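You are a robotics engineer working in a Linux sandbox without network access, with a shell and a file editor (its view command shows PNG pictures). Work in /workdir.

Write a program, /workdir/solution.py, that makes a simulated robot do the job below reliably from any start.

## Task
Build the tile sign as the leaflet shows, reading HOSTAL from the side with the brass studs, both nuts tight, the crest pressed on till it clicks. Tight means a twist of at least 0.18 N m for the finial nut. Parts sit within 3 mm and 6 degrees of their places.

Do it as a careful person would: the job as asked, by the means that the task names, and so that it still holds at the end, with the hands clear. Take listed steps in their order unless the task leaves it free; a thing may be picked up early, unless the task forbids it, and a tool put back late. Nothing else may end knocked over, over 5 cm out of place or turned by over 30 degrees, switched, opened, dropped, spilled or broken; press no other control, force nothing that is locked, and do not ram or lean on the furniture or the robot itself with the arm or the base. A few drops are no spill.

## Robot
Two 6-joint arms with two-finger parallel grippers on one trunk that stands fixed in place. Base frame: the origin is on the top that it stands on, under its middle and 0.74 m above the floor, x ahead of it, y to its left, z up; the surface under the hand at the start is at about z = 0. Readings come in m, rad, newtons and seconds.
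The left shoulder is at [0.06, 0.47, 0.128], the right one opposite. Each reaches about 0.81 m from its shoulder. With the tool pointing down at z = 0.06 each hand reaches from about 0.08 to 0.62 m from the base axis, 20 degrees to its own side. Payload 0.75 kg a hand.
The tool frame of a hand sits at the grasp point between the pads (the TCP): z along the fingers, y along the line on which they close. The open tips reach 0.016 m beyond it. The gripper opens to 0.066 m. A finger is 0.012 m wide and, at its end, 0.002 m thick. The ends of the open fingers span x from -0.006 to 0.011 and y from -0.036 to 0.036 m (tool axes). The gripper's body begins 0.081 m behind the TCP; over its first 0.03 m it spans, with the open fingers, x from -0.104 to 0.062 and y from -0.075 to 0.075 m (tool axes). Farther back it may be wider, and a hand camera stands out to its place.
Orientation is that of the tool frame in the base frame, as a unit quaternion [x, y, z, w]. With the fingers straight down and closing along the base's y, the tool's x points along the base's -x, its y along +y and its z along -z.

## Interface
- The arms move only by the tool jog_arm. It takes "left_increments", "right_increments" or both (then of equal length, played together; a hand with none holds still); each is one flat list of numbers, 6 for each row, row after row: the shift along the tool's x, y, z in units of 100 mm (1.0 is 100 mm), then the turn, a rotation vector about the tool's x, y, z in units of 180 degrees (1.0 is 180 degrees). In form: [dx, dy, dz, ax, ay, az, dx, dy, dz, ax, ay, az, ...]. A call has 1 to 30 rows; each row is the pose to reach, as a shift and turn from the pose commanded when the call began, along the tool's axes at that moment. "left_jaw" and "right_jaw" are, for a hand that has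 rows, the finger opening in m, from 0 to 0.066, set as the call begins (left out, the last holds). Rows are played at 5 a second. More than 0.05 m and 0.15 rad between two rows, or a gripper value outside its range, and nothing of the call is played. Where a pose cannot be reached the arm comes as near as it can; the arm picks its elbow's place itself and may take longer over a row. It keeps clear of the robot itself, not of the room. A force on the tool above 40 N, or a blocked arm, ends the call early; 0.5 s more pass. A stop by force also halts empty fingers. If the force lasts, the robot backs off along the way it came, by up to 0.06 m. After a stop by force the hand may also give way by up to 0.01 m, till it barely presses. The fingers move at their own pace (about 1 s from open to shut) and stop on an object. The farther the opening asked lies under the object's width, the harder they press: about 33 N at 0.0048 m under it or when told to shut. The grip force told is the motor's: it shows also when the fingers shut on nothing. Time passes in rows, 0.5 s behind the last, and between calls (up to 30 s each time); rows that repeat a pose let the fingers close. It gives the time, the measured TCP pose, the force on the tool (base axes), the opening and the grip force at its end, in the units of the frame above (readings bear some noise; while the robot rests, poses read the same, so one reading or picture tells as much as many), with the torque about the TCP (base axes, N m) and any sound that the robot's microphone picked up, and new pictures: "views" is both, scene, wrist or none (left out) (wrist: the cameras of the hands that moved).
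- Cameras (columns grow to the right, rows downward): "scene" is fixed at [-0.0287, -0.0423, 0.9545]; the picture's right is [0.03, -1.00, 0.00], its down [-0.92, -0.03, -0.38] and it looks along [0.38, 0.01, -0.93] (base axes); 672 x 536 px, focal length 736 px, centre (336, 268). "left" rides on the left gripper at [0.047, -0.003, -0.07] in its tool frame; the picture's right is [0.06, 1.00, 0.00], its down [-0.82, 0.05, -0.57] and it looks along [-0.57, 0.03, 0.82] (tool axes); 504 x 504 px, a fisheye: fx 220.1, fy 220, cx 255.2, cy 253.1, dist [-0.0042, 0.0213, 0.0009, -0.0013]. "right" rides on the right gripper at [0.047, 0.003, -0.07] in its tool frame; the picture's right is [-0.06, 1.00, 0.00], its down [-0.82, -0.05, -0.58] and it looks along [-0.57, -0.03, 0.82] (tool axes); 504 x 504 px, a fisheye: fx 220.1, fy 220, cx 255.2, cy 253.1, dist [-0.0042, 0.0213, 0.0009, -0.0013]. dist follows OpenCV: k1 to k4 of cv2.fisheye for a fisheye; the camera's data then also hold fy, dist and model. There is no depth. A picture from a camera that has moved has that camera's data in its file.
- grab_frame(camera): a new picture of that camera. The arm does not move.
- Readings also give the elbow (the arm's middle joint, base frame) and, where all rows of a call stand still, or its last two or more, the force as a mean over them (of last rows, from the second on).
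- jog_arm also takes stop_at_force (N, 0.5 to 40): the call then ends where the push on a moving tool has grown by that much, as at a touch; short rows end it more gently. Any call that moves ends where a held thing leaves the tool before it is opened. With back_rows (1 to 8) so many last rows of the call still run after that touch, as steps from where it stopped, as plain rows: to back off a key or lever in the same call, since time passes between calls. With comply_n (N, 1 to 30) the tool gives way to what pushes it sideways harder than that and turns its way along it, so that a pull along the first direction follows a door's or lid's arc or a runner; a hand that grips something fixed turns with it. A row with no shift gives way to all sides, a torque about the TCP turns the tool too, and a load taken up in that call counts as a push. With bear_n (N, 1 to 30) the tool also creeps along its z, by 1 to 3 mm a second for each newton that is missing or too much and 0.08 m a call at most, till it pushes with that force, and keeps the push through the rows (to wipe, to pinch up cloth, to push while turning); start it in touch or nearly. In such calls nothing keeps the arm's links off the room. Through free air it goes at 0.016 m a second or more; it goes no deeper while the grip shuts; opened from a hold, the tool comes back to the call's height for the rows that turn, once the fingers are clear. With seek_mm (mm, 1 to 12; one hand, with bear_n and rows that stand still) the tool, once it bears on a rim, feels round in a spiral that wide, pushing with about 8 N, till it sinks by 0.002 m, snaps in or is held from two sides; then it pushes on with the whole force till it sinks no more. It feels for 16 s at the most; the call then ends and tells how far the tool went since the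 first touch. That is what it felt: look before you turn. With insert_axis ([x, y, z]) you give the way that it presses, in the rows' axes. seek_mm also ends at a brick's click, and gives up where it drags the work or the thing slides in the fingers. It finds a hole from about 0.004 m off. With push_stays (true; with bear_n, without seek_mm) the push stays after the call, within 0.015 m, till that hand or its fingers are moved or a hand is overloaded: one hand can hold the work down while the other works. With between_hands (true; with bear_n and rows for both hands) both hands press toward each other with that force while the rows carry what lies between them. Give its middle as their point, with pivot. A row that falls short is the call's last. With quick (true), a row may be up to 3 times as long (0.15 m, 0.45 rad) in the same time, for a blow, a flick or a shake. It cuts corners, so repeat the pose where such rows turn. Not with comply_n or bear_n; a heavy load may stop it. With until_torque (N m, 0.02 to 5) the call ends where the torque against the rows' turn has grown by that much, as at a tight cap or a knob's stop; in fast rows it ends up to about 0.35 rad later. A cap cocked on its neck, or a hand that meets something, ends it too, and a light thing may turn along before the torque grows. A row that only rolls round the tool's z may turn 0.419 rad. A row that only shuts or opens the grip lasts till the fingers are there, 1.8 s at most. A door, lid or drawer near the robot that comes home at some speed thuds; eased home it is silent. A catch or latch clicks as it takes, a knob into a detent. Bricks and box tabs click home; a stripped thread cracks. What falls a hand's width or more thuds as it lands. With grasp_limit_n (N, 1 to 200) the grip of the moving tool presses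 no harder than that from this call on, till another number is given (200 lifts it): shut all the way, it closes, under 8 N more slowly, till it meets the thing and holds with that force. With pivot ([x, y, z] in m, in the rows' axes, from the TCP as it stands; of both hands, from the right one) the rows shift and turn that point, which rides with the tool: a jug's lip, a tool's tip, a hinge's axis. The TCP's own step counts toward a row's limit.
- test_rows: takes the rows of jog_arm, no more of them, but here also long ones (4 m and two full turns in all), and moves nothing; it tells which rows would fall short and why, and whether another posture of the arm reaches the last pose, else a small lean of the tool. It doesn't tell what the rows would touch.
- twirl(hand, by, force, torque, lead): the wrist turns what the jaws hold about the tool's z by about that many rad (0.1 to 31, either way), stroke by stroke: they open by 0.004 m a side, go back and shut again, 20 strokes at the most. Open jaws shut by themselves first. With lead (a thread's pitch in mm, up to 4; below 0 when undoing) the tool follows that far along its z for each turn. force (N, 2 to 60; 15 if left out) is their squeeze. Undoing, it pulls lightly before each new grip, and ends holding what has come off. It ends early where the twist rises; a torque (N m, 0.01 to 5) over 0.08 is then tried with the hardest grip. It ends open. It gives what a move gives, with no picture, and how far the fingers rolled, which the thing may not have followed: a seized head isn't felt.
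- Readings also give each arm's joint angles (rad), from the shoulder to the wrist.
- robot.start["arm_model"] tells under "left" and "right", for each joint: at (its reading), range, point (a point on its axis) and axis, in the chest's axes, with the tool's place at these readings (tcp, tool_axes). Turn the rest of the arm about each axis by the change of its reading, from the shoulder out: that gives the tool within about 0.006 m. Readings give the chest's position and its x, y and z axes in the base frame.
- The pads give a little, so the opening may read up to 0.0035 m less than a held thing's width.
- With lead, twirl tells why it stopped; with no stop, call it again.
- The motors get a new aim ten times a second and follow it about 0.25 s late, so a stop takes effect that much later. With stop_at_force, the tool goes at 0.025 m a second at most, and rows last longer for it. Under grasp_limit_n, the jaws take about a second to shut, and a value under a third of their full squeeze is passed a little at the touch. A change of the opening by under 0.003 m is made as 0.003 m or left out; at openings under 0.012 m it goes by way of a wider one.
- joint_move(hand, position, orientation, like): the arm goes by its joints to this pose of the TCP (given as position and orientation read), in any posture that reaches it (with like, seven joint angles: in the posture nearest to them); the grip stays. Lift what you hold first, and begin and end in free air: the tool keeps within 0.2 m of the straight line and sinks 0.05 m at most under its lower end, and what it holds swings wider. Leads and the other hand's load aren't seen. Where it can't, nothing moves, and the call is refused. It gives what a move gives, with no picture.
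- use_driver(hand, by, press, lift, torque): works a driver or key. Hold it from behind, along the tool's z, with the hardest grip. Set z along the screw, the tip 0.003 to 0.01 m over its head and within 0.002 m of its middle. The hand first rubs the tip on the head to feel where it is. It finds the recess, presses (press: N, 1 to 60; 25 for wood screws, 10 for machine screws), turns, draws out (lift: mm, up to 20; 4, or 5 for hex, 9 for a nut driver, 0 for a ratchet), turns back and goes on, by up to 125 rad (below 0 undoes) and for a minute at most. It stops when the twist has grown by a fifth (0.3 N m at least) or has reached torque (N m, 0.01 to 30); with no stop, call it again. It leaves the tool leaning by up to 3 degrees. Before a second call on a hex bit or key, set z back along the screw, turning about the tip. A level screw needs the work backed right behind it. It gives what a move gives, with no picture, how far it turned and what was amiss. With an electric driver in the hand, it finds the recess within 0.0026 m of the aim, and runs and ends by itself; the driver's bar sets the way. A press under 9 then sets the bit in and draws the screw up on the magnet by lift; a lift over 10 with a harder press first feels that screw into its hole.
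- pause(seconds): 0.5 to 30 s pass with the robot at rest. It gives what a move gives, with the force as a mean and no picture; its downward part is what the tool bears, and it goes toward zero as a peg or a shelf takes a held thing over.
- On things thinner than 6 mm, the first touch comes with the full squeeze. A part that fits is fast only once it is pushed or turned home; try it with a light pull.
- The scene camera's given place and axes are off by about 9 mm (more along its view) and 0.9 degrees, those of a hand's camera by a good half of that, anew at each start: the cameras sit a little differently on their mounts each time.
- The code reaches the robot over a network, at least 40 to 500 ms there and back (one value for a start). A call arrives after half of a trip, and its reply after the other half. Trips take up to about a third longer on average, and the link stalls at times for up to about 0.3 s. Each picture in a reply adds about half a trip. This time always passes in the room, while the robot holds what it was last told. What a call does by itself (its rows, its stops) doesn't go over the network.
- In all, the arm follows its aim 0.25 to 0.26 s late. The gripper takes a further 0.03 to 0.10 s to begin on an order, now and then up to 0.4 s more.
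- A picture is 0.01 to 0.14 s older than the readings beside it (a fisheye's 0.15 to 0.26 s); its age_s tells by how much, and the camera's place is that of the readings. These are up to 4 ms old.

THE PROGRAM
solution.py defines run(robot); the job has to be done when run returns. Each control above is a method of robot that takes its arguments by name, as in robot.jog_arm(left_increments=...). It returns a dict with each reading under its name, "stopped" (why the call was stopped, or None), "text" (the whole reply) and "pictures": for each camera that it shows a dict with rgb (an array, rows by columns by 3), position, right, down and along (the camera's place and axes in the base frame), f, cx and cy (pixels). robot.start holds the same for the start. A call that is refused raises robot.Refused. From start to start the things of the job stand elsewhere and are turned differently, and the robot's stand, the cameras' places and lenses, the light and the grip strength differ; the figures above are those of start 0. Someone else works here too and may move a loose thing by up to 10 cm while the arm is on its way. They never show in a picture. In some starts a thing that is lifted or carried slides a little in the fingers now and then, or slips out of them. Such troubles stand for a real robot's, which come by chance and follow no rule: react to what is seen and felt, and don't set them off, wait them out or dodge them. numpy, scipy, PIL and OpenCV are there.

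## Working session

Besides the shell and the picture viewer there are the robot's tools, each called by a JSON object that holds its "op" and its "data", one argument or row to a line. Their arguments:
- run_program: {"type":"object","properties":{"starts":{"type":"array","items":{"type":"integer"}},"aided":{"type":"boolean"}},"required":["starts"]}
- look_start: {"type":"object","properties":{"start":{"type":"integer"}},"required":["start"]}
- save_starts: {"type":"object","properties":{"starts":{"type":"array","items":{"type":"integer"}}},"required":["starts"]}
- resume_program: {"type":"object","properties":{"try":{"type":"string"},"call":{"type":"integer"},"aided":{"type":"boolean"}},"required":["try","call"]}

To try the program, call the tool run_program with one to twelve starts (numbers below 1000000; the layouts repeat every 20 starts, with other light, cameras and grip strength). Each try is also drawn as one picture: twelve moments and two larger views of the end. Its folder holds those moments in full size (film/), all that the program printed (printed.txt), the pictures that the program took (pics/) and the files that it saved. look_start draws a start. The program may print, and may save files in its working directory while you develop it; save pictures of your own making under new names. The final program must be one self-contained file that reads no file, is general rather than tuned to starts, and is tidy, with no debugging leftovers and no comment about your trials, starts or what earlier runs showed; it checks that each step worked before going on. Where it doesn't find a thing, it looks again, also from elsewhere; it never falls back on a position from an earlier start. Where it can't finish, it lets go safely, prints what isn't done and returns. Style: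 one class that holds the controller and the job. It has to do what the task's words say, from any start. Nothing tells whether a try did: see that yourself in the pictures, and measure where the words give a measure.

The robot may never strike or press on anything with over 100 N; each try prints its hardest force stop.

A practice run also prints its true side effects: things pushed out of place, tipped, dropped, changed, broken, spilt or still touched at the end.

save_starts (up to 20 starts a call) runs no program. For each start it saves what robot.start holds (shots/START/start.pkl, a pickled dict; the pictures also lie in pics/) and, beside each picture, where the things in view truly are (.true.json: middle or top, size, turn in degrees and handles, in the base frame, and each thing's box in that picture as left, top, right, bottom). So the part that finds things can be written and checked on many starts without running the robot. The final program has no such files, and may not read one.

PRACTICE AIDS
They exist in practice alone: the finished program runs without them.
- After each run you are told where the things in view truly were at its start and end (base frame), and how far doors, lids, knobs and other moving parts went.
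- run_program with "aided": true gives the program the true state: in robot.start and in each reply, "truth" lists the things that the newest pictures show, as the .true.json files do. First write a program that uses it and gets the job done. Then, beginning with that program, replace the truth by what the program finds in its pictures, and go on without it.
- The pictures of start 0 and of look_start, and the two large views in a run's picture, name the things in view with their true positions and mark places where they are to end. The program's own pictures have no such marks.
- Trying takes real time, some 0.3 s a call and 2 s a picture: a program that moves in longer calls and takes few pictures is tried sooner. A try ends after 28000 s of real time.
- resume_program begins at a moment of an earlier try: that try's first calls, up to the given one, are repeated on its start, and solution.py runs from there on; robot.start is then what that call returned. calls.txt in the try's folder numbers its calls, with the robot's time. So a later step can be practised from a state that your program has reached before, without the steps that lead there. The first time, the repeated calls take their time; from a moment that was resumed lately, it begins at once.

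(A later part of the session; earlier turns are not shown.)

```bash
cd /workdir && sed -n 331,620p src/d_see.py
```

```text
        pixels, normals = self.in_picture(view.camera, edges[kept, 0], edges[kept, 1])
        shown = sample(view.free, pixels) > 0.99
        lines = edges[kept[shown], 0] - eye
        shown[shown] = cast(scene, eye, unit(lines))[0] > np.linalg.norm(lines, axis=1) - 0.4 * MM
        kept, pixels, normals = kept[shown], pixels[shown], normals[shown]
        cells = np.column_stack([pixels // 2.5, np.arctan2(*normals.T) % np.pi // 0.8, owner[kept]])
        apart = np.unique(cells, axis=0, return_index=True)[1]
        kept, pixels, normals = kept[apart], pixels[apart], normals[apart]
        beside = pixels + np.array([-1.6, -0.35, 0.35, 1.6])[:, None, None] * normals
        _, paint, colour = cast(scene, eye, sight_lines(view.camera.lens, beside.reshape(-1, 2)) @ camera[:3, :3].T)
        colour = colour.reshape(4, -1, 3)
        outer, step, other = np.linalg.norm(np.diff(colour, axis=0), axis=2)
        clean = (step > 22) & (outer + other < 0.5 * step) & (paint.reshape(4, -1) != PAINT['unknown']).all(0)
        behind, ahead = colour[1:3, clean]
        return Record(owners=things, owner=owner[kept[clean]], points=edges[kept[clean], 0], pixels=pixels[clean],
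                      normals=normals[clean], steps=ahead - behind, hues=unit(ahead + behind),
                      glow=(behind - ahead).sum(1) / (behind + ahead).sum(1))

    def edge_slopes(self, camera, edges):
        """How each filter slot moves each edge sample along its normal, in pixels."""
        frame = self.frame(camera)
        local = apply(inverse(frame), edges.points)
        moved = project(camera.lens, local + 1e-6 * frame[:3, None, :3])
        pull = ((moved - edges.pixels) * edges.normals).sum(-1).T / 1e-6
        wrench = np.hstack([pull, np.cross(edges.points, pull)])
        slopes = -wrench @ self.sensitivity(camera)
        for index, owner in enumerate(edges.owners):
            slopes[edges.owner == index] += wrench[edges.owner == index] @ self.sensitivity(owner)
        slopes[:, camera.slots[6]] = edges.glow
        return slopes

    def refine(self, view, expected_edges):
        """An iterated, robust Kalman update by the edges of one picture, searched ever more narrowly."""
        camera, total = view.camera, np.zeros(len(self.doubt))
        posterior = self.doubt
        for narrowing in 0.6 ** np.arange(9):
            edges = expected_edges()
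            edges.fitting = edges.visible = np.zeros(len(edges.owner), bool)
            if len(edges.owner) < 8:
                break
            slopes = self.edge_slopes(camera, edges)
            spread = np.sqrt(np.maximum(((slopes @ self.doubt) * slopes).sum(1), 0))
            reach = np.maximum(np.minimum(3 * spread, 70) * narrowing, 2.5)
            offsets, found, edges.visible = search_edges(view.image, view.free, edges, reach)
            offsets = offsets - camera.bloom * edges.glow + slopes @ total
            trust = found * np.minimum(1, 50 / np.bincount(edges.owner)[edges.owner]) / (0.16 * reach) ** 2
            estimate = total
            for width in (0.7, 0.5, 0.35, 0.25, 0.25):
                weights = trust / (1 + ((offsets - slopes @ estimate) / (width * reach)) ** 2) ** 2
                weighted = slopes.T * weights
                posterior = np.linalg.solve(np.eye(len(total)) + self.doubt @ weighted @ slopes, self.doubt)
                estimate = posterior @ weighted @ offsets
            edges.fitting = found & (np.abs(offsets - slopes @ estimate) < 0.9)
            step, total = estimate - total, estimate
            self.correct(step, camera)
            if reach.max() < 4 and np.abs(slopes @ step).max() < 0.7:
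                break
        self.doubt = (posterior + posterior.T) / 2
        return edges

    def correct(self, step, camera):
        for arm in self.arms:
            arm.offset = arm.offset + step[arm.slots]
        cameras = {id(each): each for each in (camera, self.arms[0].camera, self.arms[1].camera)}.values()
        for each in cameras:
            each.bloom += step[each.slots[6]]
        for item in [*self.known(), *cameras]:
            item.pose = nudge(item.pose, step[item.slots[:6]])

    @staticmethod
    def judge(edges):
        """Notes for each thing how many edge samples should show and what share does; that adds to its credit."""
        for index, thing in enumerate(edges.owners):
            showing = (edges.fitting | edges.visible)[edges.owner == index]
            thing.samples, thing.support = len(showing), showing.sum() / max(len(showing), 1)
            thing.credit += thing.samples * (thing.support - 0.4)

    # -------------------------------------------------------------------------------- finding

    def evidence(self, view, thing):
        """For each of a thing's paints and each pixel: how much better it explains the pixel than other things do."""
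        tints, (depth, paint, _) = tint(view.image), self.render(view, without=thing)
        enlarge = functools.partial(cv2.resize, dsize=view.free.shape[::-1], interpolation=cv2.INTER_NEAREST)
        explained = np.ones_like(view.free)
        for letter in WORD.replace(thing.name, '') if thing.name in WORD else ():
            explained = np.minimum(explained, misfit(tints, PAINT[letter]) + 0.02)
        for index in np.unique(paint):
            around = enlarge(cv2.dilate((paint == index).astype(np.uint8), np.ones((3, 3)))) > 0
            explained = np.where(around, np.minimum(explained, misfit(tints, index)), explained)
        usable = view.free * enlarge(((paint != PAINT['room']) | (thing is self.leaflet)).astype(np.uint8))
        paints = np.unique(thing.shape.skin[:, 7]).astype(int)
        own = np.array([misfit(tints, index) for index in paints])
        gains = usable * np.clip(2 * (explained - own) / (explained + own + 0.02), -0.5, 1)
        return Record(gains=gains.astype(np.float16), layer=np.searchsorted(paints, range(len(PAINTS))),
                      usable=usable > 0, depth=enlarge(depth.astype(np.float32)),
                      camera=self.frame(view.camera), lens=view.camera.lens)

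    @staticmethod
    def merit(skin, frames, clues):
        """For each pose: the evidence summed over the skin in view, and the amount of that skin."""
        points, paints = apply(frames, skin[:, :3]), skin[:, 7].astype(int)
        normals = skin[:, 3:6] @ np.swapaxes(frames[:, :3, :3], 1, 2)
        total = seen = 0
        for clue in clues:
            lines = points - clue.camera[:3, 3]
            depth = np.sqrt(np.einsum('nkc,nkc->nk', lines, lines))
            pixels = project(clue.lens, lines @ clue.camera[:3, :3]).round().astype(int)
            column, row = np.moveaxis(pixels.clip(0, len(clue.usable) - 1), -1, 0)
            weight = np.maximum(-np.einsum('nkc,nkc->nk', lines, normals) / depth, 0) / np.maximum(depth, 0.15)
            weight *= clue.usable[row, column] & (clue.depth[row, column] > depth - 0.01)
            total, seen = total + (weight * clue.gains[clue.layer[paints], row, column]).sum(1), seen + weight.sum(1)
        return total, seen

    def place_board(self):
        """Believes the board to lie where its outline takes in most of the table's paler pixels."""
        self.board.pose, spots, gains = None, [], []
        for view in self.views:
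            camera = self.frame(view.camera)
            rows, columns = 5 * np.argwhere(self.evidence(view, self.board).usable[::5, ::5]).T
            lines = sight_lines(view.camera.lens, np.column_stack([columns, rows])) @ camera[:3, :3].T
            spots.append(camera[:3, 3] + lines * (BOARD_TOP - camera[2, 3]) / lines[:, 2:])
            redness = tint(view.image[rows, columns])[:, :2].sum(1)
            pale, red = np.percentile(redness, (20, 90))
            gains.append(np.clip(1 - 2 * (redness - pale) / (red - pale), -1, 1))
        spots, gains, half = np.vstack(spots), np.concatenate(gains), self.board.shape.corners[:, :2].max(0)
        best = pose(0.35 * X)
        for spread in np.geomspace(0.1, 0.005, 6):
            frames = np.r_[[best], nudge(best, self.random.normal(size=(150, 6)) * spread * (0.5, 1, 0, 0, 0, 0.7))]
            best = max(frames, key=lambda frame: (np.abs(apply(inverse(frame), spots)[:, :2]) < half).all(1) @ gains)
        self.put(self.board, None, best, (30, 30, 0.3), (0.1, 0.1, 5))

    def resting(self, thing, frames):
        """The poses lowered or raised onto the board or the table, the bar's onto its rests."""
        corners = apply(frames, thing.shape.corners[::1 + len(thing.shape.corners) // 250])
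        lift = (self.floor(corners) - corners[..., 2]).max(1)
        if thing is self.bar:
            lift += 10 * MM * (np.abs(apply(inverse(self.board.pose), frames[:, :3, 3])[:, 0] + 0.105) < 0.025)
        return pose(np.outer(lift, Z)) @ frames

    def sightings(self, paint, clues, count):
        """Sight lines, as eyes and directions, drawn at random from the pixels that show a paint."""
        found = [np.r_[0.3 * X + Z, -Z, 1e-6]]
        for clue in clues:
            gains = clue.gains[clue.layer[paint]].astype(np.float32)
            rows, columns = 2 * np.argwhere(cv2.blur(gains, (3, 3))[::2, ::2] > 0.2).T
            lines = sight_lines(clue.lens, np.column_stack([columns, rows])) @ clue.camera[:3, :3].T
            found.append(np.column_stack([np.tile(clue.camera[:3, 3], (len(lines), 1)), lines,
                                          np.maximum(gains[rows, columns], 0) ** 3 * (lines[:, 2] < -0.2)]))
        found = np.vstack(found)
        return np.split(self.random.choice(found[:, :6], count, p=found[:, 6] / found[:, 6].sum()), 2, axis=1)

    def search(self, thing, rest, clues, lean=0):
        """The pose that the pictures' colours favour, among those that rest in a given way or lean from it."""
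        skin = thing.shape.skin
        skin = skin[(skin[:, 7] != PAINT['cream']) & (skin[:, 3:6] @ rest[2, :3] > -0.5 - lean)]
        skin = self.random.choice(skin, 250, p=skin[:, 6] / skin[:, 6].sum())
        upper = skin[skin[:, 3:6] @ rest[2, :3] > -0.5, 7].astype(int)
        paint = PAINT[thing.paint] if PAINT[thing.paint] in upper else np.bincount(upper).argmax()
        eyes, lines = self.sightings(paint, clues, 800)
        swing = 0.3 if thing is self.leaflet else np.pi
        size = np.linalg.norm(np.ptp(apply(rest, thing.shape.corners), axis=0)[:2]) / 3
        frames = pose(0.3 * X) @ turn(Z, self.random.uniform(-swing, swing, len(lines))) @ rest
        frames = self.resting(thing, nudge(frames, self.random.normal(size=(800, 6)) * lean * (0, 0, 0, 0.5, 0.5, 0)))
        spots = apply(frames, self.random.choice(skin[skin[:, 7] == paint, None, :3], len(lines)))[:, 0]
        frames[:, :3, 3] += eyes + lines * (spots[:, 2:] - eyes[:, 2:]) / lines[:, 2:] - spots
        frames, centre = self.resting(thing, frames), pose(thing.shape.skin[:, :3].mean(0))
        for spread in np.geomspace(0.005 + size / 5, MM, 9 + 9 * lean):
            best = frames[np.argsort(-self.merit(skin, frames, clues)[0])[:12]]
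            steps = self.random.normal(size=(120, 6)) * spread * (1, 1, lean / 2, lean / size, lean / size, 1 / size)
            moved = nudge(np.tile(best, (10, 1, 1)) @ centre, steps) @ inverse(centre)
            frames = self.resting(thing, moved)
            frames[:, 2, 3] += lean * np.maximum(moved - frames, 0)[:, 2, 3]
            frames = np.vstack([best, frames])
        return frames[np.argmax(self.merit(skin, frames, clues)[0])]

    def colour_match(self, thing, frame, clues):
        """How well the pictures show the thing's telling colours at a pose, from -0.5 to 1."""
        skin = thing.shape.skin
        skin = skin[np.isin(skin[:, 7], (PAINT[thing.paint], PAINT['clay']))]
        total, seen = self.merit(skin, frame[None], clues)
        return total[0] / (seen[0] + 0.1 * len(skin))

    def fit_alone(self, thing, view):
        """Fits one thing's edges in a kept view."""
        kept = view.camera.pose
        self.doubt[self.spare_slots] = self.doubt[:, self.spare_slots] = 0
        self.doubt[self.spare_slots[:6], self.spare_slots[:6]] = np.repeat((0.7 * MM, 0.1 * DEG), 3) ** 2
        edges = self.refine(view, lambda: self.thing_edges(view, [thing]))
        view.camera.pose = kept
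        return edges

    def try_pose(self, thing, frame, views):
        """Fits the thing's edges in kept views, from a pose on; gives the samples that fit, and all."""
        self.put(thing, self.board, frame, 0, 0)
        self.loosen(thing, 15 if thing is self.leaflet else 4)
        fitting = []
        for view in views * 2:
            self.loosen(thing, 3 if thing is self.leaflet else 0.8)
            fitting.append(self.fit_alone(thing, view).fitting)
        fitting = np.concatenate(fitting[len(views):])
        return fitting.sum(), len(fitting)

    def proposals(self, thing, clues):
        """Groups of poses that the colours suggest: a part's home, a tile's likeliest holder, then anywhere.

        What a fruitless proposal covers in the pictures is left out of the next search of its kind.
        """
        if thing.brought and self.stand.pose is not None:
            yield self.frame(self.stand) @ pose(np.outer((0, 5 * MM), Z)) @ thing.homes[0]
        if thing.name in WORD:
            holders = [self.board.pose @ pose((x * MM, y * MM, BOARD_TOP)) @ turn(Z, yaw)
                       for x, y in HOLDERS for yaw in (0, np.pi)]
            yield [max(holders, key=lambda frame: self.colour_match(thing, frame, clues))]
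        ways = list(itertools.product(thing.rests + thing.falls * thing.tumbled, range(1 + thing.tumbled)))
        covered = [[] for _ in ways]
        for _ in range(3):
            frames = []
            for (rest, lean), points in zip(ways, covered):
                frame = self.search(thing, rest, [self.without_patch(clue, points) for clue in clues], lean)
                centre = pose(apply(frame, thing.shape.skin[:, :3].mean(0)))
                frames += list(centre @ self.twins(thing, rest) @ inverse(centre) @ frame)
                points += list(apply(frame, thing.shape.points))
            yield frames

    def twins(self, thing, rest):
        """Moves, about a thing's middle, to poses that its colours hardly tell apart."""
        if thing is self.leaflet:
            return pose(np.outer((0, -25, 25), MM * Y))
        count = 8 if thing.paint == 'brass' and rest[2, 2] < 0 else 2
        return turn(Z, np.arange(count) * 2 * np.pi / count)

    @staticmethod
    def without_patch(clue, points):
        """The evidence with the neighbourhood of some points blanked."""
        kept = np.ones(clue.usable.shape, np.uint8)
        for pixel in project(clue.lens, apply(inverse(clue.camera), np.reshape(points, (-1, 3)))).round().astype(int):
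            cv2.circle(kept, pixel.tolist(), 10, 0, -1)
        return Record(**{**vars(clue), 'gains': clue.gains * kept})

    def likeliest(self, thing, views):
        """Of the poses that the colours propose, the one whose edges fit best; None if none fits well."""
        thing.parent, thing.pose, results = self.board, None, []
        clues = [self.evidence(view, thing) for view in views]
        for frames in self.proposals(thing, clues):
            for frame in frames:
                if self.colour_match(thing, frame, clues) > 0.05:
                    shown = [self.merit(thing.shape.skin, frame[None], [clue])[1][0] for clue in clues]
                    fitting, samples = self.try_pose(thing, frame, [views[k] for k in np.argsort(shown)[::-1][:4]])
                    match = self.colour_match(thing, self.frame(thing), clues)
                    if match > 0.08 and match * (fitting - 0.4 * samples - 8) > 3:
                        results.append(((fitting - 0.3 * samples) * match ** 0.5, self.frame(thing)))
            thing.pose = None
            if results:
                return max(results, key=lambda result: result[0])[1]
        return None

    def find(self, thing, views):
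        """Searches pictures for a thing that stands or lies somewhere; tells whether it was found."""
        frame = self.likeliest(thing, views)
        if frame is None:
            return False
        self.put(thing, self.board, frame, 0, 0)
        if thing is self.stand and not self.heed_studs(views):
            thing.pose = None
            return False
        if thing.name in WORD and self.heed_print(thing, views) < 0:
            thing.tumbled = True
        frame = self.frame(thing)
        self.put(thing, self.stand if self.engaged(thing, frame) else self.board, frame, 0, 0)
        self.loosen(thing, 2)
        return True

    def nearest_home(self, part, frame):
        """The home, in the stand's frame, that is turned most like a pose."""
        turned = (inverse(self.frame(self.stand)) @ frame)[:3, :3]
        return max(part.homes, key=lambda home: (home[:3, :3] * turned).sum())

    def engaged(self, part, frame):
        """Whether a part in this pose sits in its home, or straight over it on its way in."""
        if not part.brought or self.stand.pose is None:
            return False
        home = self.frame(self.stand) @ self.nearest_home(part, frame)
        apart = difference(frame, home)
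        return np.linalg.norm(apart[:2]) < 4 * MM and -4 * MM < apart[2] < part.rise / 2 and (
            frame[:3, 2] @ home[:3, 2] > 0.98 and (part.paint == 'brass' or abs(apart[5]) < 0.2))
```

```bash
cd /workdir && cat src/a_geo.py src/c_grasps.py
```

```text
"""Builds the HOSTAL tile sign with two arms, guided by the hand cameras.

Every part is modelled as a few convex solids. Parts are found by their colours, and a Kalman
filter then fits their edges in each picture, learning the arms' joint errors as it goes. A
search over grasps picks the way to each part's place: directly, by way of the board, or from
hand to hand. Shapes are written in millimetres; everything else is in metres and radians.
"""
import contextlib
import functools
import heapq
import itertools
from types import SimpleNamespace as Record

import cv2
import numpy as np
from scipy.spatial import ConvexHull
from scipy.spatial.transform import Rotation

X, Y, Z = np.eye(3)
MM, DEG = 0.001, np.pi / 180
TIGHT = 0.335    # N m, as read at the wrist with its friction; a nut needs 0.18
STROKE = 2.75   # the last joint's angle at either end of a stroke on a nut
LIFT = 0.04
TOUR = ((0.22, 0.11, 0.22, 0), (0.3, 0.11, 0.2, 35), (0.42, 0.25, 0.21, 10), (0.24, 0.3, 0.19, 40))


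# ---------------------------------------------------------------------------------- geometry

def unit(vectors):
    return vectors / np.maximum(np.linalg.norm(vectors, axis=-1, keepdims=True), 1e-12)


def pose(position=(0, 0, 0), rotation=np.eye(3)):
    """One 4 x 4 pose, or a stack of them."""
    position = np.asarray(position, float)
    result = np.zeros(np.broadcast_shapes(position.shape[:-1], rotation.shape[:-2]) + (4, 4))
    result[..., :3, :3], result[..., :3, 3], result[..., 3, 3] = rotation, position, 1
    return result


def turn(axis, angle=1.0):
    vectors = np.asarray(angle)[..., None] * axis
    matrices = Rotation.from_rotvec(vectors.reshape(-1, 3)).as_matrix()
    return pose(rotation=matrices.reshape(vectors.shape[:-1] + (3, 3)))


def tipped(axis, *degrees):
    return [turn(axis, angle * DEG) for angle in degrees]


def inverse(frame):
    back = np.swapaxes(frame[..., :3, :3], -1, -2)
    return pose(-(back @ frame[..., :3, 3:])[..., 0], back)


def apply(frame, points):
    return points @ np.swapaxes(frame[..., :3, :3], -1, -2) + (
        frame[:3, 3] if frame.ndim == 2 else frame[..., None, :3, 3])


def nudge(frame, step):
    """Shifts a frame by step[:3] and turns it about its own origin by step[3:]."""
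    return pose(frame[..., :3, 3] + step[..., :3], (turn(step[..., 3:]) @ frame)[..., :3, :3])


def difference(frame, start):
    """The step that nudges start onto frame."""
    rotation = frame[..., :3, :3] @ np.swapaxes(start[..., :3, :3], -1, -2)
    return np.concatenate([frame[..., :3, 3] - start[..., :3, 3],
                           Rotation.from_matrix(rotation).as_rotvec()], -1)


def tool_pose(position, along, across):
    """The tool frame with the fingers along one direction, closing nearly along another."""
    along = unit(np.asarray(along, float))
    side = unit(np.cross(across, along))
    return pose(position, np.stack([side, np.cross(along, side), along], -1))


def project(lens, points):
    """Fisheye pixels of points given in the camera's frame."""
    radius = np.maximum(np.hypot(points[..., 0], points[..., 1]), 1e-9)
    angle = np.arctan2(radius, points[..., 2])
    scale = angle * distortion(lens, angle) / radius
    return points[..., :2] * scale[..., None] * lens.focus + lens.centre


def sight_lines(lens, pixels):
    """Unit directions, in the camera's frame, of fisheye pixels."""
    flat = (pixels - lens.centre) / lens.focus
    angle = radius = np.maximum(np.linalg.norm(flat, axis=-1, keepdims=True), 1e-9)
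    for _ in range(5):
        angle = radius / distortion(lens, angle)
    return np.concatenate([flat * np.sin(angle) / radius, np.cos(angle)], -1)


def distortion(lens, angle):
    square = np.minimum(angle * angle, 2.2)
    k1, k2, k3, k4 = lens.terms
    return 1 + square * (k1 + square * (k2 + square * (k3 + square * k4)))


# -------------------------------------------------------------------------------------- arms

CHAIN = ((Z, (0, 0, 0)), (Y, (0.05955, 0, 0.3)), (Y, (0, 0, 0.3)),
         (Z, (0, 0, 0)), (Y, (0, 0, 0)), (Z, (0, 0, 0.1998)))
LOWEST = np.array([-2.4, -1.6, 0.46, -2.75, 0.3, -2.92])
HIGHEST = np.array([2.4, 1.17, 2.85, 2.75, 2.1, 2.92])
FRICTION = np.array([5, 11.5, 6, 1.5, 1.5, 4.5]) / 1000   # how far each joint trails its command
STIFFNESS = np.array([100, 220, 215, 70, 85, 22])         # N m for each radian beyond that


def read_pose(reply, hand):
    return pose(reply[hand + '_position'], Rotation.from_quat(reply[hand + '_orientation']).as_matrix())


def links(shoulder, joints):
    """The frames from the shoulder to the tool; frame i lies on the axis of joint i."""
    frames = [pose(shoulder)]
    for (axis, reach), angle in zip(CHAIN, np.moveaxis(joints, -1, 0)):
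        frames.append(frames[-1] @ turn(axis, angle) @ pose(reach))
    return frames


def joints_for(shoulder, tool):
    """Elbow-up joint angles for tool poses; out of reach gives a straight arm."""
    (ahead, _, up), fore, hand = CHAIN[1][1], CHAIN[2][1][2], CHAIN[5][1][2]
    upper, crook = np.hypot(ahead, up), np.arctan2(ahead, up)
    x, y, z = np.moveaxis(tool[..., :3, 3] - hand * tool[..., :3, 2] - shoulder, -1, 0)
    span, lean, heading = np.sqrt(x * x + y * y + z * z), np.arctan2(np.hypot(x, y), z), np.arctan2(y, x)
    first = lean - np.arccos(np.clip((upper**2 + span**2 - fore**2) / (2 * upper * span), -1, 1))
    second = lean + np.arccos(np.clip((fore**2 + span**2 - upper**2) / (2 * fore * span), -1, 1))
    rest = inverse(turn(Z, heading) @ turn(Y, second)) @ tool
    return np.stack([heading, first - crook, second - first + crook,
                     np.arctan2(rest[..., 1, 2], rest[..., 0, 2]),
                     np.arccos(np.clip(rest[..., 2, 2], -1, 1)),
                     np.arctan2(rest[..., 2, 1], -rest[..., 2, 0])], -1)


def evenly(shoulder, path, pace):
    """Postures along a path, so spaced that the tool goes `pace` at most from one to the next."""
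    tools = links(shoulder, path)[-1]
    steps = np.linalg.norm(difference(tools[1:], tools[:-1]).reshape(-1, 2, 3), axis=2)
    marks = np.r_[0, np.cumsum((steps * (1, 0.3)).max(1) + 1e-9)]
    wanted = np.linspace(0, marks[-1], int(marks[-1] / pace) + 2)
    return np.column_stack([np.interp(wanted, marks, angles) for angles in path.T])


def strain(joints):
    """How awkward a posture is; infinite beyond the joints' working range."""
    room = np.minimum(joints - LOWEST, HIGHEST - joints)
    cost = (np.maximum(1 - room / 0.35, 0) ** 2).sum(-1) + 0.03 * (joints[..., 3::2] ** 2).sum(-1)
    return np.where(room.min(-1) > 0, cost, np.inf)


# ------------------------------------------------------------------------------------ grasps

def pinches(point, along, across, width, depth, cost, final, aside=3):
    """Two grasps of a point `depth` short of the fingertips, with the camera on either side.

    A final grasp is one with which the part can be fitted to the sign.
    """
    return [Record(pose=tool_pose(np.multiply(point, MM), along, flip * across) @ pose(
        np.array([-aside, 0, depth - 16]) * MM), width=width * MM, cost=cost, final=final) for flip in (1, -1)]


def slanted(axis, degrees):
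    """Straight down, turned about an axis."""
    return apply(turn(axis, degrees * DEG), -Z)


def tile_grasps():
    grasps = []
    pads = ((0, 63), (11, 63), (-11, 63), (12, 45), (-12, 45), (12, 25), (-12, 25), (0, 12))
    for (y, z), tilt in itertools.product(pads, range(-180, 180, 15)):
        inward = slanted(X, tilt) @ unit(np.array([0, -y, 37.5 - z]))
        if inward > 0.4:
            grasps += pinches((0, y, z), slanted(X, tilt), X, 8, 10, 0.5 * (1 - inward) + abs(y) / 100, z > 60)
    for z, tilt in itertools.product((18, 37, 57), (-120, -90, -60, 60, 90, 120)):
        grasps += pinches((0, 0, z), slanted(Y, tilt), Y, 49.8, 2, 0.5, False)
    return grasps


def bar_grasps():
    grasps = []
    for y, tilt, depth in itertools.product((0, -20, 20), (0, -15, 15, -30, 30, 150, 180, -150), (7, 2)):
        grasps += pinches((0, y, 3), slanted(X, tilt), X, 20, depth,
                          abs(y) / 20 + 2 * abs(np.sin(tilt * DEG)) + 4 * (depth < 7), abs(tilt) < 90)
    return grasps


def nut_grasps():
    grasps = []
    for spin, tilt in itertools.product(turn(Z, np.arange(12) * 30 * DEG), (0, 30, 45, 60, 75, 90, 116, 135)):
        grasps += pinches((0, 0, 7), apply(spin, slanted(Y, tilt)), apply(spin, Y), 26,
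                          np.interp(tilt, (0, 45, 90), (3.5, 2.5, 6)), 0, tilt == 0, aside=3 * (tilt > 0))
    return grasps


def crest_grasps():
    grasps = []
    for tilt, spin in itertools.product(range(-135, 136, 15), (0, -30, 30, -60, 60)):
        about = turn(X, spin * DEG)
        grasps += pinches((0, 0, 0), apply(about, slanted(Y, tilt)), apply(about, Y), 55, 3.5,
                          abs(spin) / 60, spin == 0 and abs(tilt) <= 60)
    for spin in (0, -30, 30):
        grasps += pinches(-14 * slanted(X, spin), slanted(X, spin), X, 13, 9, abs(spin) / 60, True)
    return grasps
```

```bash
cd /workdir && cat src/b_shapes.py; cat harness.py; cat off.py
```

```text
# ------------------------------------------------------------------------------------ shapes

PAINTS = dict(
    unknown=(0, 0, 0), room=(150, 180, 180), table=(182, 135, 86), board=(200, 192, 160),
    wood=(192, 158, 104), paper=(250, 248, 230), iron=(70, 66, 58), sheen=(105, 102, 93),
    hole=(35, 33, 28), steel=(205, 205, 195), brass=(180, 143, 42), cobalt=(75, 95, 170),
    glaze=(232, 228, 210), clay=(165, 120, 82), cream=(235, 222, 190), H=(75, 88, 160),
    O=(245, 212, 70), S=(85, 160, 75), T=(235, 138, 62), A=(205, 72, 55), L=(155, 105, 165))
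FULLY_LIT = dict(clay=[(208, 167, 114), (216, 184, 138)])
GLARE = np.array([195, 189, 174])
MATT = ('table', 'board', 'wood', 'clay')
PAINT = {name: index for index, name in enumerate(PAINTS)}
COLOURS = np.array(list(PAINTS.values()), np.float32)

WORD = 'HOSTAL'
BOARD_TOP = 12 * MM
HOLDERS = ((5, 340), (55, -255), (5, -340), (-45, 255), (55, 255), (-45, -255))
PITCH, RAIL_TOP, POST_TOP, END_TOP, STUD_TOP, STUD_OUT = 56, 15, 73, 92, 109, 177
BAR_THICK, TENON_TOP, STEM_END = 6, 19, 41.8
BRASS_OUT, BRASS_ROW = 25, (-140, 0, 140)
LETTERS = dict(   # centre lines on a tile's face, from its lower left corner
    H=((15, 60), (15, 25), (15, 43), (35, 43), (35, 60), (35, 25)),
    O=((25, 60), (18, 55), (15, 43), (18, 31), (25, 25), (32, 31), (35, 43), (32, 55), (25, 60)),
    S=((33, 56), (25, 60), (17, 56), (18, 47), (32, 41), (33, 30), (25, 25), (17, 30)),
    T=((15, 60), (35, 60), (25, 60), (25, 25)),
    A=((15, 25), (25, 60), (35, 25), (32, 36), (18, 36)),
    L=((18, 60), (18, 25), (35, 25)))


def solid(corners, paint, faces=(), outlined=True):
    """A convex solid with samples of its edges and its skin; faces are (normal, other paint)."""
    corners = np.array(corners, float) * MM
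    hull = ConvexHull(corners)
    planes, face = np.unique(hull.equations.round(7), axis=0, return_inverse=True)
    face = face.ravel()
    paints = np.full(len(planes), PAINT[paint])
    for normal, other in faces:
        paints[planes[:, :3] @ normal > 0.99] = PAINT[other]
    edges = []
    for one, corner in np.ndindex(hull.neighbors.shape):
        sides = face[[one, hull.neighbors[one, corner]]]
        if sides[0] < sides[1]:
            start, end = corners[np.delete(hull.simplices[one], corner)]
            count = min(int(np.linalg.norm(end - start) / 0.0025) + 1, 110)
            edges += [(start + (end - start) * (k + 0.5) / count, unit(end - start), *planes[sides, :3])
                      for k in range(count)]
    triangles = corners[hull.simplices]
    areas = np.linalg.norm(np.cross(*(triangles[:, 1:] - triangles[:, :1]).swapaxes(0, 1)), axis=1) / 2
    count = int(np.clip(hull.area / 3e-5, 60, 700))
    chosen = np.searchsorted(np.cumsum(areas) / areas.sum(), (np.arange(count) + 0.5) / count)
    mix = np.random.default_rng(0).dirichlet(np.ones(3), count)
    skin = np.column_stack([np.einsum('nk,nkc->nc', mix, triangles[chosen]), planes[face[chosen], :3],
                            np.full(count, hull.area / count), paints[face[chosen]]])
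    centre = (corners.min(0) + corners.max(0)) / 2
    return Record(corners=corners, planes=planes, paints=paints, edges=np.array(edges), skin=skin,
                  centre=centre, radius=np.linalg.norm(corners - centre, axis=1).max(),
                  outlined=outlined and paint != 'unknown')


def box(x, y, z, paint, **options):
    return solid(list(itertools.product(x, y, z)), paint, **options)


def iron(x, y, z, **options):
    return box(x, y, z, 'iron', faces=[(Z, 'sheen'), (-Z, 'sheen')], **options)


def lathe(profile, paint, at=(0, 0, 0), axis=2, sides=24, **options):
    """A round solid from (radius, height) pairs."""
    angles = np.arange(sides) * 2 * np.pi / sides
    grow = 2 / (1 + np.cos(np.pi / sides))
    corners = [(grow * radius * np.cos(angle), grow * radius * np.sin(angle), height)
               for radius, height in profile for angle in angles]
    return solid(np.roll(corners, axis + 1, axis=1) + at, paint, **options)


def ball(radius, paint, at, sides=12):
    angles = np.linspace(0, np.pi, sides // 2 + 1)
    return lathe(list(zip(radius * np.sin(angles), radius * np.cos(angles))), paint, at, sides=sides)


def shape(*solids):
    """Solids joined into one rigid shape."""
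    sizes = [len(each.planes) for each in solids]
    body = Record(solids=solids, planes=np.vstack([each.planes for each in solids]),
                  starts=np.cumsum([0] + sizes[:-1]),
                  centres=np.array([each.centre for each in solids]),
                  radii=np.array([each.radius for each in solids]),
                  corners=np.vstack([each.corners for each in solids]),
                  edges=np.vstack([each.edges[:None if each.outlined else 0] for each in solids]))
    skin = np.vstack([each.skin for each in solids])
    body.skin = skin[distance(body, skin[:, :3] + 2e-5 * skin[:, 3:6]) > 0]
    points = np.vstack([body.corners] + [each.edges[:, 0] for each in solids] + [body.skin[:, :3]])
    body.points = points[np.unique(points // (4 * MM), axis=0, return_index=True)[1]]
    return body


def distance(body, points):
    """How far points lie outside a shape, a little less than true near its corners."""
    heights = points @ body.planes[:, :3].T + body.planes[:, 3]
    return np.maximum.reduceat(heights, body.starts, axis=1).min(1)


def gap(body, frame, points):
    """The least distance from a shape to points, counted up to 5 cm."""
    local = apply(inverse(frame), points)
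    near = ((local > body.corners.min(0) - 0.05) & (local < body.corners.max(0) + 0.05)).all(1)
    return distance(body, local[near]).min(initial=0.05) if near.any() else 0.05


def board_shape():
    holders = [box((x - 8.7, x + 8.7), (y - 29.6, y + 29.6), (12, 25.3), 'wood') for x, y in HOLDERS]
    rests = [box((-128, -82), (y - 5, y + 5), (12, 22), 'wood') for y in (-110, 110)]
    body = shape(box((-165, 165), (-420, 420), (0, 12), 'clay', faces=[(Z, 'board')]), *holders, *rests)
    body.points = body.points[body.points[:, 2] > BOARD_TOP + MM]
    return body


def leaflet_shape():
    corners = [(x, y, z) for x, z in ((-96, 0), (46, 265), (96, 0)) for y in (-210, 210)]
    return shape(solid(corners, 'paper'))


def stand_shape():
    """The brass studs are on the -x side, and the word runs toward -y."""
    solids = [iron((-34.8, 34.8), (-191.8, 191.8), (0, 6.8)), iron((-7.4, 7.4), (-183.8, 183.8), (6.8, RAIL_TOP))]
    flanges = ((-7.4, -5.3), (5.3, 7.4))
    for y in PITCH * np.arange(-2, 3):
        solids += [iron(x, (y - 6, y + 6), (RAIL_TOP, POST_TOP)) for x in flanges]
        solids.append(iron((-5.3, 5.3), (y - 2.4, y + 2.4), (RAIL_TOP, 66), outlined=False))
    for end in (-1, 1):
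        solids += [iron(x, (end * 162, end * 175), (RAIL_TOP, END_TOP)) for x in flanges]
        solids += [iron((-7.4, 7.4), (end * 175, end * 183.8), (RAIL_TOP, END_TOP)),
                   iron((-5.3, 5.3), (end * 165.6, end * 175), (RAIL_TOP, 84), outlined=False),
                   lathe(((2.8, END_TOP), (2.8, STUD_TOP)), 'steel', (0, end * STUD_OUT, 0), sides=12)]
    return shape(*solids, *[ball(3, 'brass', (-BRASS_OUT, y, 6.8), sides=8) for y in BRASS_ROW])


def bar_shape():
    holes = [lathe(((3.8, 5), (3.8, BAR_THICK + 0.05)), 'hole', (0, y, 0), sides=16)
             for y in (-STUD_OUT, STUD_OUT)]
    return shape(iron((-10, 10), (-190, 190), (0, BAR_THICK)),
                 iron((-2.5, 2.5), (-5, 5), (BAR_THICK, TENON_TOP)), *holes)


def tile_shape(letter):
    """The letter is on the -x face, inside a border of the tile's own colour."""
    return shape(box((-4, 4), (-24.9, 24.9), (0, 75), 'glaze', faces=[(X, 'clay')]),
                 box((-4.03, -3), (-24.3, 24.3), (0.7, 74.3), letter),
                 box((-4.06, -3), (-18, 18), (7, 68), 'cream'))


def tile_print(letter):
    """A tile's face, a pixel to the millimetre: the letter, and the flower with its leaves at the foot."""
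    face = np.full((76, 51, 3), PAINTS['cream'], np.float32)
    cv2.polylines(face, [np.array(LETTERS[letter])], False, (65, 65, 120), 3)
    cv2.line(face, (14, 16), (36, 16), (120, 155, 95), 2)
    cv2.circle(face, (25, 16), 4, PAINTS[letter], -1)
    return cv2.GaussianBlur(face, (0, 0), 1.3)


def nut_shape():
    return shape(lathe(((13, 0), (13, 13)), 'brass'),
                 lathe(((6, 13), (6, 17)), 'brass', sides=12, outlined=False),
                 ball(7.2, 'brass', (0, 0, 23), sides=16))


def crest_shape():
    """Both faces show the flower; the origin is the middle of the disc."""
    rim = ((25.3, -6.45), (27, -3.3), (27.6, 0), (27, 3.3), (25.3, 6.45))
    rings = ((24.5, 'cobalt'), (21.6, 'glaze'), (19, 'cobalt'), (9.3, 'T'))
    return shape(lathe(rim, 'cobalt', axis=0, sides=32, faces=[(X, 'glaze'), (-X, 'glaze')]),
                 lathe(((11.5, -STEM_END), (11.5, -23.5)), 'cobalt'),
                 *[lathe(((radius, -6.48 - 0.03 * layer), (radius, 6.48 + 0.03 * layer)), paint, axis=0, sides=40,
                         outlined=radius > 20) for layer, (radius, paint) in enumerate(rings)])


def robot_shape(shoulders):
    """The arms' feet and the camera pole between them."""
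    solids = [lathe(((60, 0), (60, 900)), 'unknown', sides=8)]
    for x, y, z in np.array(shoulders) / MM:
        solids += [lathe(((120, 0), (120, 14)), 'unknown', (x, y, 0), sides=8),
                   lathe(((75, 0), (75, z - 40)), 'unknown', (x, y, 0), sides=8)]
    return shape(*solids)


@functools.lru_cache(maxsize=None)
def hand_shape(opening_mm):
    """The gripper's body, and its fingers if an opening is given."""
    solids = [box((-40, 42), (-78, 78), (-112, -78), 'unknown'),
              box((40, 66), (-12, 12), (-110, -65), 'unknown'),
              box((-106, -40), (-25, 25), (-152, -98), 'unknown'),
              box((-40, 42), (-40, 40), (-235, -112), 'unknown')]
    tip, knuckle, root = (-2.5, 8.5, 2, 16), (-21, 20, 24, -34), (-32, 32, 26, -55)
    for side in (-1, 1) if opening_mm is not None else ():
        for sections in ((tip, knuckle), (knuckle, root, (-32, 32, 26, -80))):
            solids.append(solid([(x, side * (opening_mm / 2 + y), z) for back, front, thick, z in sections
                                 for x in (back, front) for y in (0, thick)], 'unknown'))
    return shape(*solids)


LIMB = shape(box((-35, 35), (-35, 35), (-330, 0), 'unknown'))

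# The fingers' outline in the hand's own camera: ends (x, y from the inner face, z) and span used.
FINGER_OUTLINE = (((17.6, 24.1, -34.1), (7.8, 2, 15.2), np.linspace(0.25, 0.96, 30)),
                  ((8.1, 0, 15.95), (-2.1, 0, 15.95), np.linspace(0.15, 0.85, 10)),
                  ((-2.1, 0, 15.95), (-28.1, 7.25, -55.1), np.linspace(0.04, 0.85, 40)))


# ---------------------------------------------------------------------------------- pictures

def cast(scene, eye, directions):
    """Depth, paint and shaded colour of what each ray meets among (shape, pose) pairs."""
    depth = eye[2] / np.maximum(-directions[:, 2], 1e-3)
    ground = eye[:2] + depth[:, None] * directions[:, :2]
    on_table = (np.abs(ground - (0.3, 0)) < (0.42, 0.6)).all(1)
    paint = np.where(on_table, PAINT['table'], PAINT['room'])
    upward = np.ones(len(directions))
    for body, frame in scene:
        origin, local = apply(inverse(frame), eye), directions @ frame[:3, :3]
        toward = body.centres - origin
        near = (toward @ local.T) ** 2 > ((toward ** 2).sum(1) - body.radii ** 2)[:, None]
        for each, passing in zip(body.solids, near):
            rays = np.flatnonzero(passing)
            if len(rays):
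                slope = local[rays] @ each.planes[:, :3].T + 1e-12
                crossing = -(each.planes[:, :3] @ origin + each.planes[:, 3]) / slope
                entering = np.where(slope < 0, crossing, -np.inf)
                entry, face = entering.max(1), entering.argmax(1)
                hit = (entry > 0) & (entry < np.where(slope > 0, crossing, np.inf).min(1)) & (entry < depth[rays])
                rays, face = rays[hit], face[hit]
                depth[rays], paint[rays] = entry[hit], each.paints[face]
                upward[rays] = each.planes[face, :3] @ frame[2, :3]
    return depth, paint, shaded(paint, upward)


def shaded(paint, upward):
    return COLOURS[paint] * (0.78 + 0.22 * np.clip(upward, -0.5, 1))[..., None]


def sample(image, pixels):
    """Reads an image between its pixels; outside it reads zero."""
    grid = pixels.reshape(len(pixels), -1, 2).astype(np.float32)
    return cv2.remap(image, grid, None, cv2.INTER_LINEAR).reshape(pixels.shape[:-1] + image.shape[2:])


def tint(colour):
    """Colour coordinates in which hue counts for more than brightness."""
    red, green, blue = np.moveaxis(np.asarray(colour, np.float32), -1, 0)
    total = red + green + blue + 20
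    return np.stack([(red - green) / total, (green - blue) / total, 0.08 * np.log(total)], -1)


def misfit(tints, paint):
    """How far each pixel's tint lies from a paint's, glare allowed for."""
    name = list(PAINTS)[paint]
    shades = [tint((1 - share) * np.array(colour) + share * GLARE)
              for colour in (0.9 * COLOURS[paint], *FULLY_LIT.get(name, ()))
              for share in ((0, 0.15) if name in MATT else (0, 0.25, 0.5))]
    return np.sqrt(np.min([cv2.transform((tints - shade) ** 2, np.ones((1, 3))) for shade in shades], axis=0))


def search_edges(image, free, edges, reach):
    """Looks across each expected edge for its step in colour; what a shadow could also make counts for less.

    Gives the offsets, which were found, and where a step of any colour lies right on the edge.
    """
    span = np.ceil(reach.max()) + 1.5
    offsets = np.arange(-span, span + 0.1, 0.5)
    lines = edges.pixels[:, None] + offsets[:, None] * edges.normals[:, None]
    along = edges.normals[:, None, ::-1] * (1, -1)
    colours = sum(sample(image, lines + side * along) for side in (-1, 0, 1)) / 3
    filters = unit(edges.steps - 0.75 * (edges.steps * edges.hues).sum(1, keepdims=True) * edges.hues)
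    strength = (edges.steps * filters).sum(1)
    level = np.einsum('nsc,nc->ns', colours, filters / strength[:, None])
    rise = (level[:, 4:] - level[:, :-4] + 0.5 * (level[:, 3:-1] - level[:, 1:-3])) / 1.3
    before, here, after, offsets = rise[:, :-2], rise[:, 1:-1], rise[:, 2:], offsets[3:-3]
    peaks = (here >= before) & (here > after) & (np.abs(offsets) <= reach[:, None])
    peaks &= sample(free, lines[:, 3:-3]) > 0.99
    merit = np.where(peaks, np.minimum(here, 1) * np.exp(-0.5 * (offsets / reach[:, None]) ** 2), -1)
    best = np.arange(len(merit)), merit.argmax(1)
    bend = np.minimum(before[best] - 2 * here[best] + after[best], -1e-6)
    found = (merit[best] > 0) & (here[best] > 0.2) & (here[best] * strength > 6)
    contrast = np.linalg.norm(colours[:, 5:-1] - colours[:, 1:-5], axis=2) * (np.abs(offsets) < 2.8)
    visible = (contrast.max(1) > 20) & (np.abs(offsets[contrast.argmax(1)]) < 1.3)
    return np.where(found, offsets[best[1]] + 0.25 * (before[best] - after[best]) / bend, 0), found, visible




# ======================================================================== development harness
import pickle, sys, time, json, glob, os, traceback
exec(open('/workdir/devlib.py').read())
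np.set_printoptions(suppress=True, precision=1, linewidth=200)
CFG = json.load(open('/workdir/cfg.json'))
_log = open('log.txt', 'w')
def log(*w): print(*w, file=_log, flush=True)

def print(*w, **k):
    import builtins
    if 'file' not in k: builtins.print('!!', *w, file=_log, flush=True)
    builtins.print(*w, **k)
cv2.setNumThreads(1)
import ctypes
    for _f in ('scipy_openblas_set_num_threads64_', 'scipy_openblas_set_num_threads', 'openblas_set_num_threads64_', 'openblas_set_num_threads'):
        try: getattr(ctypes.CDLL(_l), _f)(1)
        except AttributeError: pass

class Counting:
    def __init__(self, robot, n=0):
        self._r, self.n, self.start, self.Refused, self.clock = robot, n, robot.start, robot.Refused, 0
    def __getattr__(self, name):
        def call(**kw):
            self.n += 1
            try: r = getattr(self._r, name)(**kw)
            except self.Refused as e:
                log('   REFUSED', name, e); raise
            self.clock = r.get('clock', self.clock); self.last = r
            keys = {k: v for k, v in r.items() if not k.startswith(('left_', 'right_', 'chest', 'pictures', 'text', 'clock', 'taken', 'truth', 'left joints', 'right joints', 'stopped ', 'stops so')) and v}
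            if keys: log(f'   #{self.n} **', name, keys)
            return r
        return call

class Dev(SignBuilder):
    shots = 0
    def try_pose(self, thing, frame, views):
        r = super().try_pose(thing, frame, views)
        log('      find', thing.name, self.frame(thing)[:3, 3] / MM, np.round(self.frame(thing)[2, :3], 2).tolist(), *r)
        return r
    def forget(self, thing):
        log('   FORGET', thing.name, round(thing.credit)); SignBuilder.forget(thing)
    def find_board(self): self.stage('board', super().find_board)
    def survey(self, wanted):
        sup = super().survey
        return self.stage('survey', lambda: sup(wanted)) if wanted is self.things else sup(wanted)
    def install(self, part, fit):
        sup = super().install
        self.stage(part.name, lambda: sup(part, fit))
    def judge(self, E):
        if self.E is None: self.E = E
        SignBuilder.judge(E)
        if len(E.owners) == 1 and E.owners[0] is not self.board: log(f'      refit {E.owners[0].support:.2f}/{E.owners[0].samples}')
    def rel(self, thing):
        if self.stand.pose is None or thing.pose is None: return ''
        d = difference(inverse(self.frame(self.stand)) @ self.frame(thing), pose())
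        return f'{thing.name}@{d[:3] / MM}{d[3:] / DEG}'
    def look(self, arm):
        self.E = None
        view = super().look(arm); self.shots += 1
        held = [a.holding for a in self.arms if a.holding]
        log(f'   #{self.robot.n} look{self.shots} {arm.name[0]}', ' '.join(f'{t.name[:5]}:{t.support*100:.0f}/{t.samples}' for t in self.known() if t.samples > 15 and t is not self.leaflet and (t.support < .6 or t in held or t is self.stand or t is getattr(self, 'focus', None))), *map(self.rel, held or [t for t in [getattr(self, 'focus', None)] if t and t.parent is self.stand]))
        os.makedirs('looks', exist_ok=True)
        if self.E is not None: cv2.imwrite(f'looks/{self.shots:03d}.jpg', draw(view, self.E)[:760], [1, 85])
        self.E = None
        return view
    def reach(self, arm, tool, *a, **k):
        before = self.frame(arm); reply = super().reach(arm, tool, *a, **k)
        d = difference(self.frame(arm), tool); p = np.array([0, 0, .06, 1])
        if not self.quiet: log(f'   #{self.robot.n} reach {arm.name[0]} by{(tool - before)[:3, 3] / MM} err{d[:3] / MM}{d[3:] / DEG} F{np.array(reply[arm.name + "_wrist_force"])}')
        return reply
    quiet = False
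    def creep(self, arm, tool, points, *a, **k):
        self.quiet = True
        try: reply = super().creep(arm, tool, points, *a, **k)
        finally: self.quiet = False
        log(f'   #{self.robot.n} creep {arm.name[0]} to{self.miss(arm, tool, points).ravel() / MM} {difference(self.frame(arm), tool)[3:] / DEG} F{np.array(reply[arm.name + "_wrist_force"])}')
        return reply
    def travel(self, arm, goal):
        reply = super().travel(arm, goal)
        log(f'   #{self.robot.n} travel {arm.name[0]} to{self.frame(arm)[:3, 3] / MM} q{np.round(goal / DEG)} droop{arm.droop * 1000}')
        return reply
    def roll(self, arm, angle, **k):
        reply = super().roll(arm, angle, **k)
        log(f'   #{self.robot.n} roll {arm.name[0]} {angle:.2f} -> {arm.joints[5]:.3f} T{reply[arm.name + "_wrist_torque"][2]}')
        return reply
    drops = None
    def jog(self, arm, rows, **o):
        """practice only: lets a held part fall at a chosen move"""
        if self.drops is None: self.drops = dict(CFG.get('drops', {}).get(os.getcwd().split('start')[-1], {}))
        t = arm.holding
        if t and t.parent is arm and t.name in self.drops and len(rows) > 3 and not o:
            self.drops[t.name] -= 1
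            if self.drops[t.name] <= 0:
                k = max(int(len(rows) * (1 + self.drops.pop(t.name))), 1)
                super().jog(arm, rows[:k]); log('   DROP', t.name, self.frame(t)[:3, 3] / MM)
                self.robot.jog_arm(**{arm.name + '_increments': [0] * 12, arm.name + '_jaw': min(arm.opening + 0.008, 0.066)})
                return super().jog(arm, np.array([arm.aim] * 3), **{arm.name + '_jaw': 0.0})
        return super().jog(arm, rows, **o)
    def set_jaws(self, arm, opening, *a):
        reply = super().set_jaws(arm, opening, *a)
        log(f'   #{self.robot.n} jaws {arm.name[0]} {opening / MM:.1f} -> {arm.opening / MM:.1f} {reply[arm.name + "_grip_force"]}N')
        return reply
    def plan(self, thing, *a):
        P = super().plan(thing, *a); self.focus = thing
        log('  plan', thing.name, ' '.join(f"{h.arm.name[0]}:{h.kind}:{np.degrees(np.arccos(np.clip(-(h.frame@h.grasp.pose)[2,2],-1,1))):.0f}" for h in P))
        return P
    def stage(self, name, step):
        if name in self.passed: return
        state = {k: v for k, v in vars(self).items() if k not in ('robot', 'E')}; state['views'] = []
        if CFG.get('save') and name not in ('survey', 'board'): pickle.dump((self.robot.n, state), open(f'ck_{name.replace(" ", "_")}.pkl', 'wb'))
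        if name == CFG.get('stop'): raise KeyboardInterrupt
        log(f'== {name} at call {self.robot.n} clock {self.robot.clock} real {time.time() - self.t0:.0f}')
        result = step(); self.passed.append(name)
        return result

def run(robot):
    if CFG.get('resume'):
        n, state = pickle.load(open('/workdir/runs/' + CFG['resume'], 'rb'))
        b = Dev.__new__(Dev); vars(b).update(state); b.robot = Counting(robot, n)
        fresh = Dev(Counting(Record(start=state['start0'], Refused=None)))
        for t, f in zip(b.things, fresh.things): vars(t).update({**vars(f), **vars(t), 'grasps': f.grasps, 'shape': f.shape, 'rests': f.rests, 'falls': f.falls, 'seats': f.seats})
        if 'board' not in b.passed: b.passed.append('board')
    else:
        b = Dev(Counting(robot)); b.passed = []; b.start0 = robot.start
    b.t0 = time.time()
    try: exec(open('/workdir/' + CFG['probe']).read(), {**globals(), 'b': b}) if CFG.get('probe') else b.build()
    except KeyboardInterrupt: pass
    except Exception: log(traceback.format_exc()); print(traceback.format_exc()[-300:])
    log('end', *[b.rel(t) for t in b.things[3:]])
    print('calls', b.robot.n, 'looks', b.shots, 'real', round(time.time() - b.t0))
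# offline access to a checkpoint: from off import *; b = load('025_start27/ck_first_nut.pkl')
import sys, os
src = ''.join(open(f'/workdir/src/{n}.py').read() for n in ('a_geo','b_shapes','c_grasps','d_see','e_move','f_job'))
exec(compile(src, 'solution', 'exec')); exec(open('/workdir/devlib.py').read())
def load(path):
    n, state = pickle.load(open('/workdir/runs/' + path, 'rb'))
    b = SignBuilder.__new__(SignBuilder); vars(b).update(state)
    fresh = SignBuilder(Record(start=state['start0'], Refused=None))
    for t, f in zip(b.things, fresh.things): vars(t).update({**vars(f), **vars(t), 'grasps': f.grasps, 'shape': f.shape, 'rests': f.rests, 'falls': f.falls, 'seats': f.seats})
    return b
def brief(P): return ' '.join(f"{h.arm.name[0]}:{h.kind}:{np.degrees(np.arccos(np.clip(-(h.frame@h.grasp.pose)[2,2],-1,1))):.0f}" for h in P)
def picture(run, call):
    f = sorted(glob.glob(f'/workdir/runs/{run}/pics/*.json'), key=lambda f: int(f.split('/')[-1].split('_')[0]))[2 + call]; d = json.load(open(f))
    d['rgb'] = cv2.imread(f[:-4] + 'png')[:, :, ::-1].copy()
    return f.split('_')[-1][:-5], d
def campose(p): return pose(p['position'], Rotation.from_matrix(np.column_stack([p[k] for k in ('right', 'down', 'along')])).as_matrix())
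def feed(b, run, call, opening=None):
    name, p = picture(run, call); arm = b.arms[name == 'right']
    mount = inverse(read_pose(b.start0, name)) @ campose(b.start0['pictures'][name])
    joints = joints_for(arm.shoulder, campose(p) @ inverse(mount))
    travel = np.abs(joints - arm.joints).sum(); b.doubt[arm.slots, arm.slots] += 0.003 ** 2 * travel + 1e-6
    arm.joints = joints
    if opening is not None: arm.opening = opening
    b.robot = Record(grab_frame=lambda camera: dict(pictures={camera: p}))
    return b.look(arm)
def look_calls(run):
    import re
    return {int(m[2]): int(m[1]) for m in re.finditer(r'#(\d+) look(\d+)', open(f'/workdir/runs/{run}/log.txt').read())}
```

```bash
cd /workdir && cat ed.py show.sh; grep -n "^==\|^!!" runs/041_start200/log.txt | head -40; grep -n "^==\|^!!" runs/041_start204/log.txt | head -40
```

```text
def sub(path, old, new, count=1):
    path='/workdir/src/'+path if not path.startswith('/') else path
    s=open(path).read(); assert old in s, (path, old); open(path,'w').write(s.replace(old,new,count))
def between(path, start, end, new):
    path='/workdir/src/'+path
    s=open(path).read(); i=s.index(start); j=s.index(end,i+1) if end else len(s); open(path,'w').write(s[:i]+new+s[j:])
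#!/bin/bash
# show.sh run from [to]  : log from stage 'from' up to stage 'to'
sed -n "/^== $2/,/^== ${3:-zzz}/p" /workdir/runs/$1/log.txt | sed 's/  */ /g; s/\[ /[/g; s/ \]/]/g' | cut -c1-${W:-170}
1:== board at call 0 clock 0 real 0
8:== survey at call 8 clock 8.9 real 11
68:== H at call 30 clock 44.4 real 170
84:!! H: the H slipped out of the fingers
207:== O at call 152 clock 324.9 real 338
261:== S at call 205 clock 429.4 real 402
313:== T at call 256 clock 533.9 real 469
353:== A at call 295 clock 610.3 real 520
436:== L at call 364 clock 740.4 real 612
484:== bar at call 403 clock 810.2 real 664
522:== first nut at call 442 clock 893.0 real 725
555:!! first nut: no chain of grasps takes the first nut to its place
559:!! first nut: no chain of grasps takes the first nut to its place
562:!! first nut: no chain of grasps takes the first nut to its place
565:!! first nut: no chain of grasps takes the first nut to its place
568:!! first nut: no chain of grasps takes the first nut to its place
571:!! first nut: no chain of grasps takes the first nut to its place
574:!! first nut: no chain of grasps takes the first nut to its place
577:!! first nut: no chain of grasps takes the first nut to its place
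580:!! first nut: no chain of grasps takes the first nut to its place
581:!! Stopped, as the first nut could not be fitted. Not fitted: first nut, second nut, crest.
587:!! calls 503 looks 118 real 1039
1:== board at call 0 clock 0 real 0
8:== survey at call 8 clock 8.4 real 10
68:== H at call 30 clock 38.9 real 171
113:== O at call 74 clock 137.3 real 229
156:== S at call 116 clock 210.4 real 276
194:== T at call 153 clock 279.1 real 317
240:== A at call 196 clock 354.9 real 366
299:== L at call 247 clock 446.0 real 435
317:!! L: the L slipped out of the fingers
403:== bar at call 345 clock 633.8 real 564
446:== first nut at call 386 clock 712.9 real 622
606:== second nut at call 529 clock 961.9 real 787
640:!! second nut: the second nut slipped out of the fingers
726:!! second nut: no chain of grasps takes the second nut to its place
730:!! second nut: no chain of grasps takes the second nut to its place
734:!! second nut: no chain of grasps takes the second nut to its place
738:!! second nut: no chain of grasps takes the second nut to its place
742:!! second nut: no chain of grasps takes the second nut to its place
745:!! second nut: no chain of grasps takes the second nut to its place
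748:!! second nut: no chain of grasps takes the second nut to its place
751:!! second nut: no chain of grasps takes the second nut to its place
752:!! Stopped, as the second nut could not be fitted. Not fitted: second nut, crest.
757:!! calls 640 looks 144 real 1092
```

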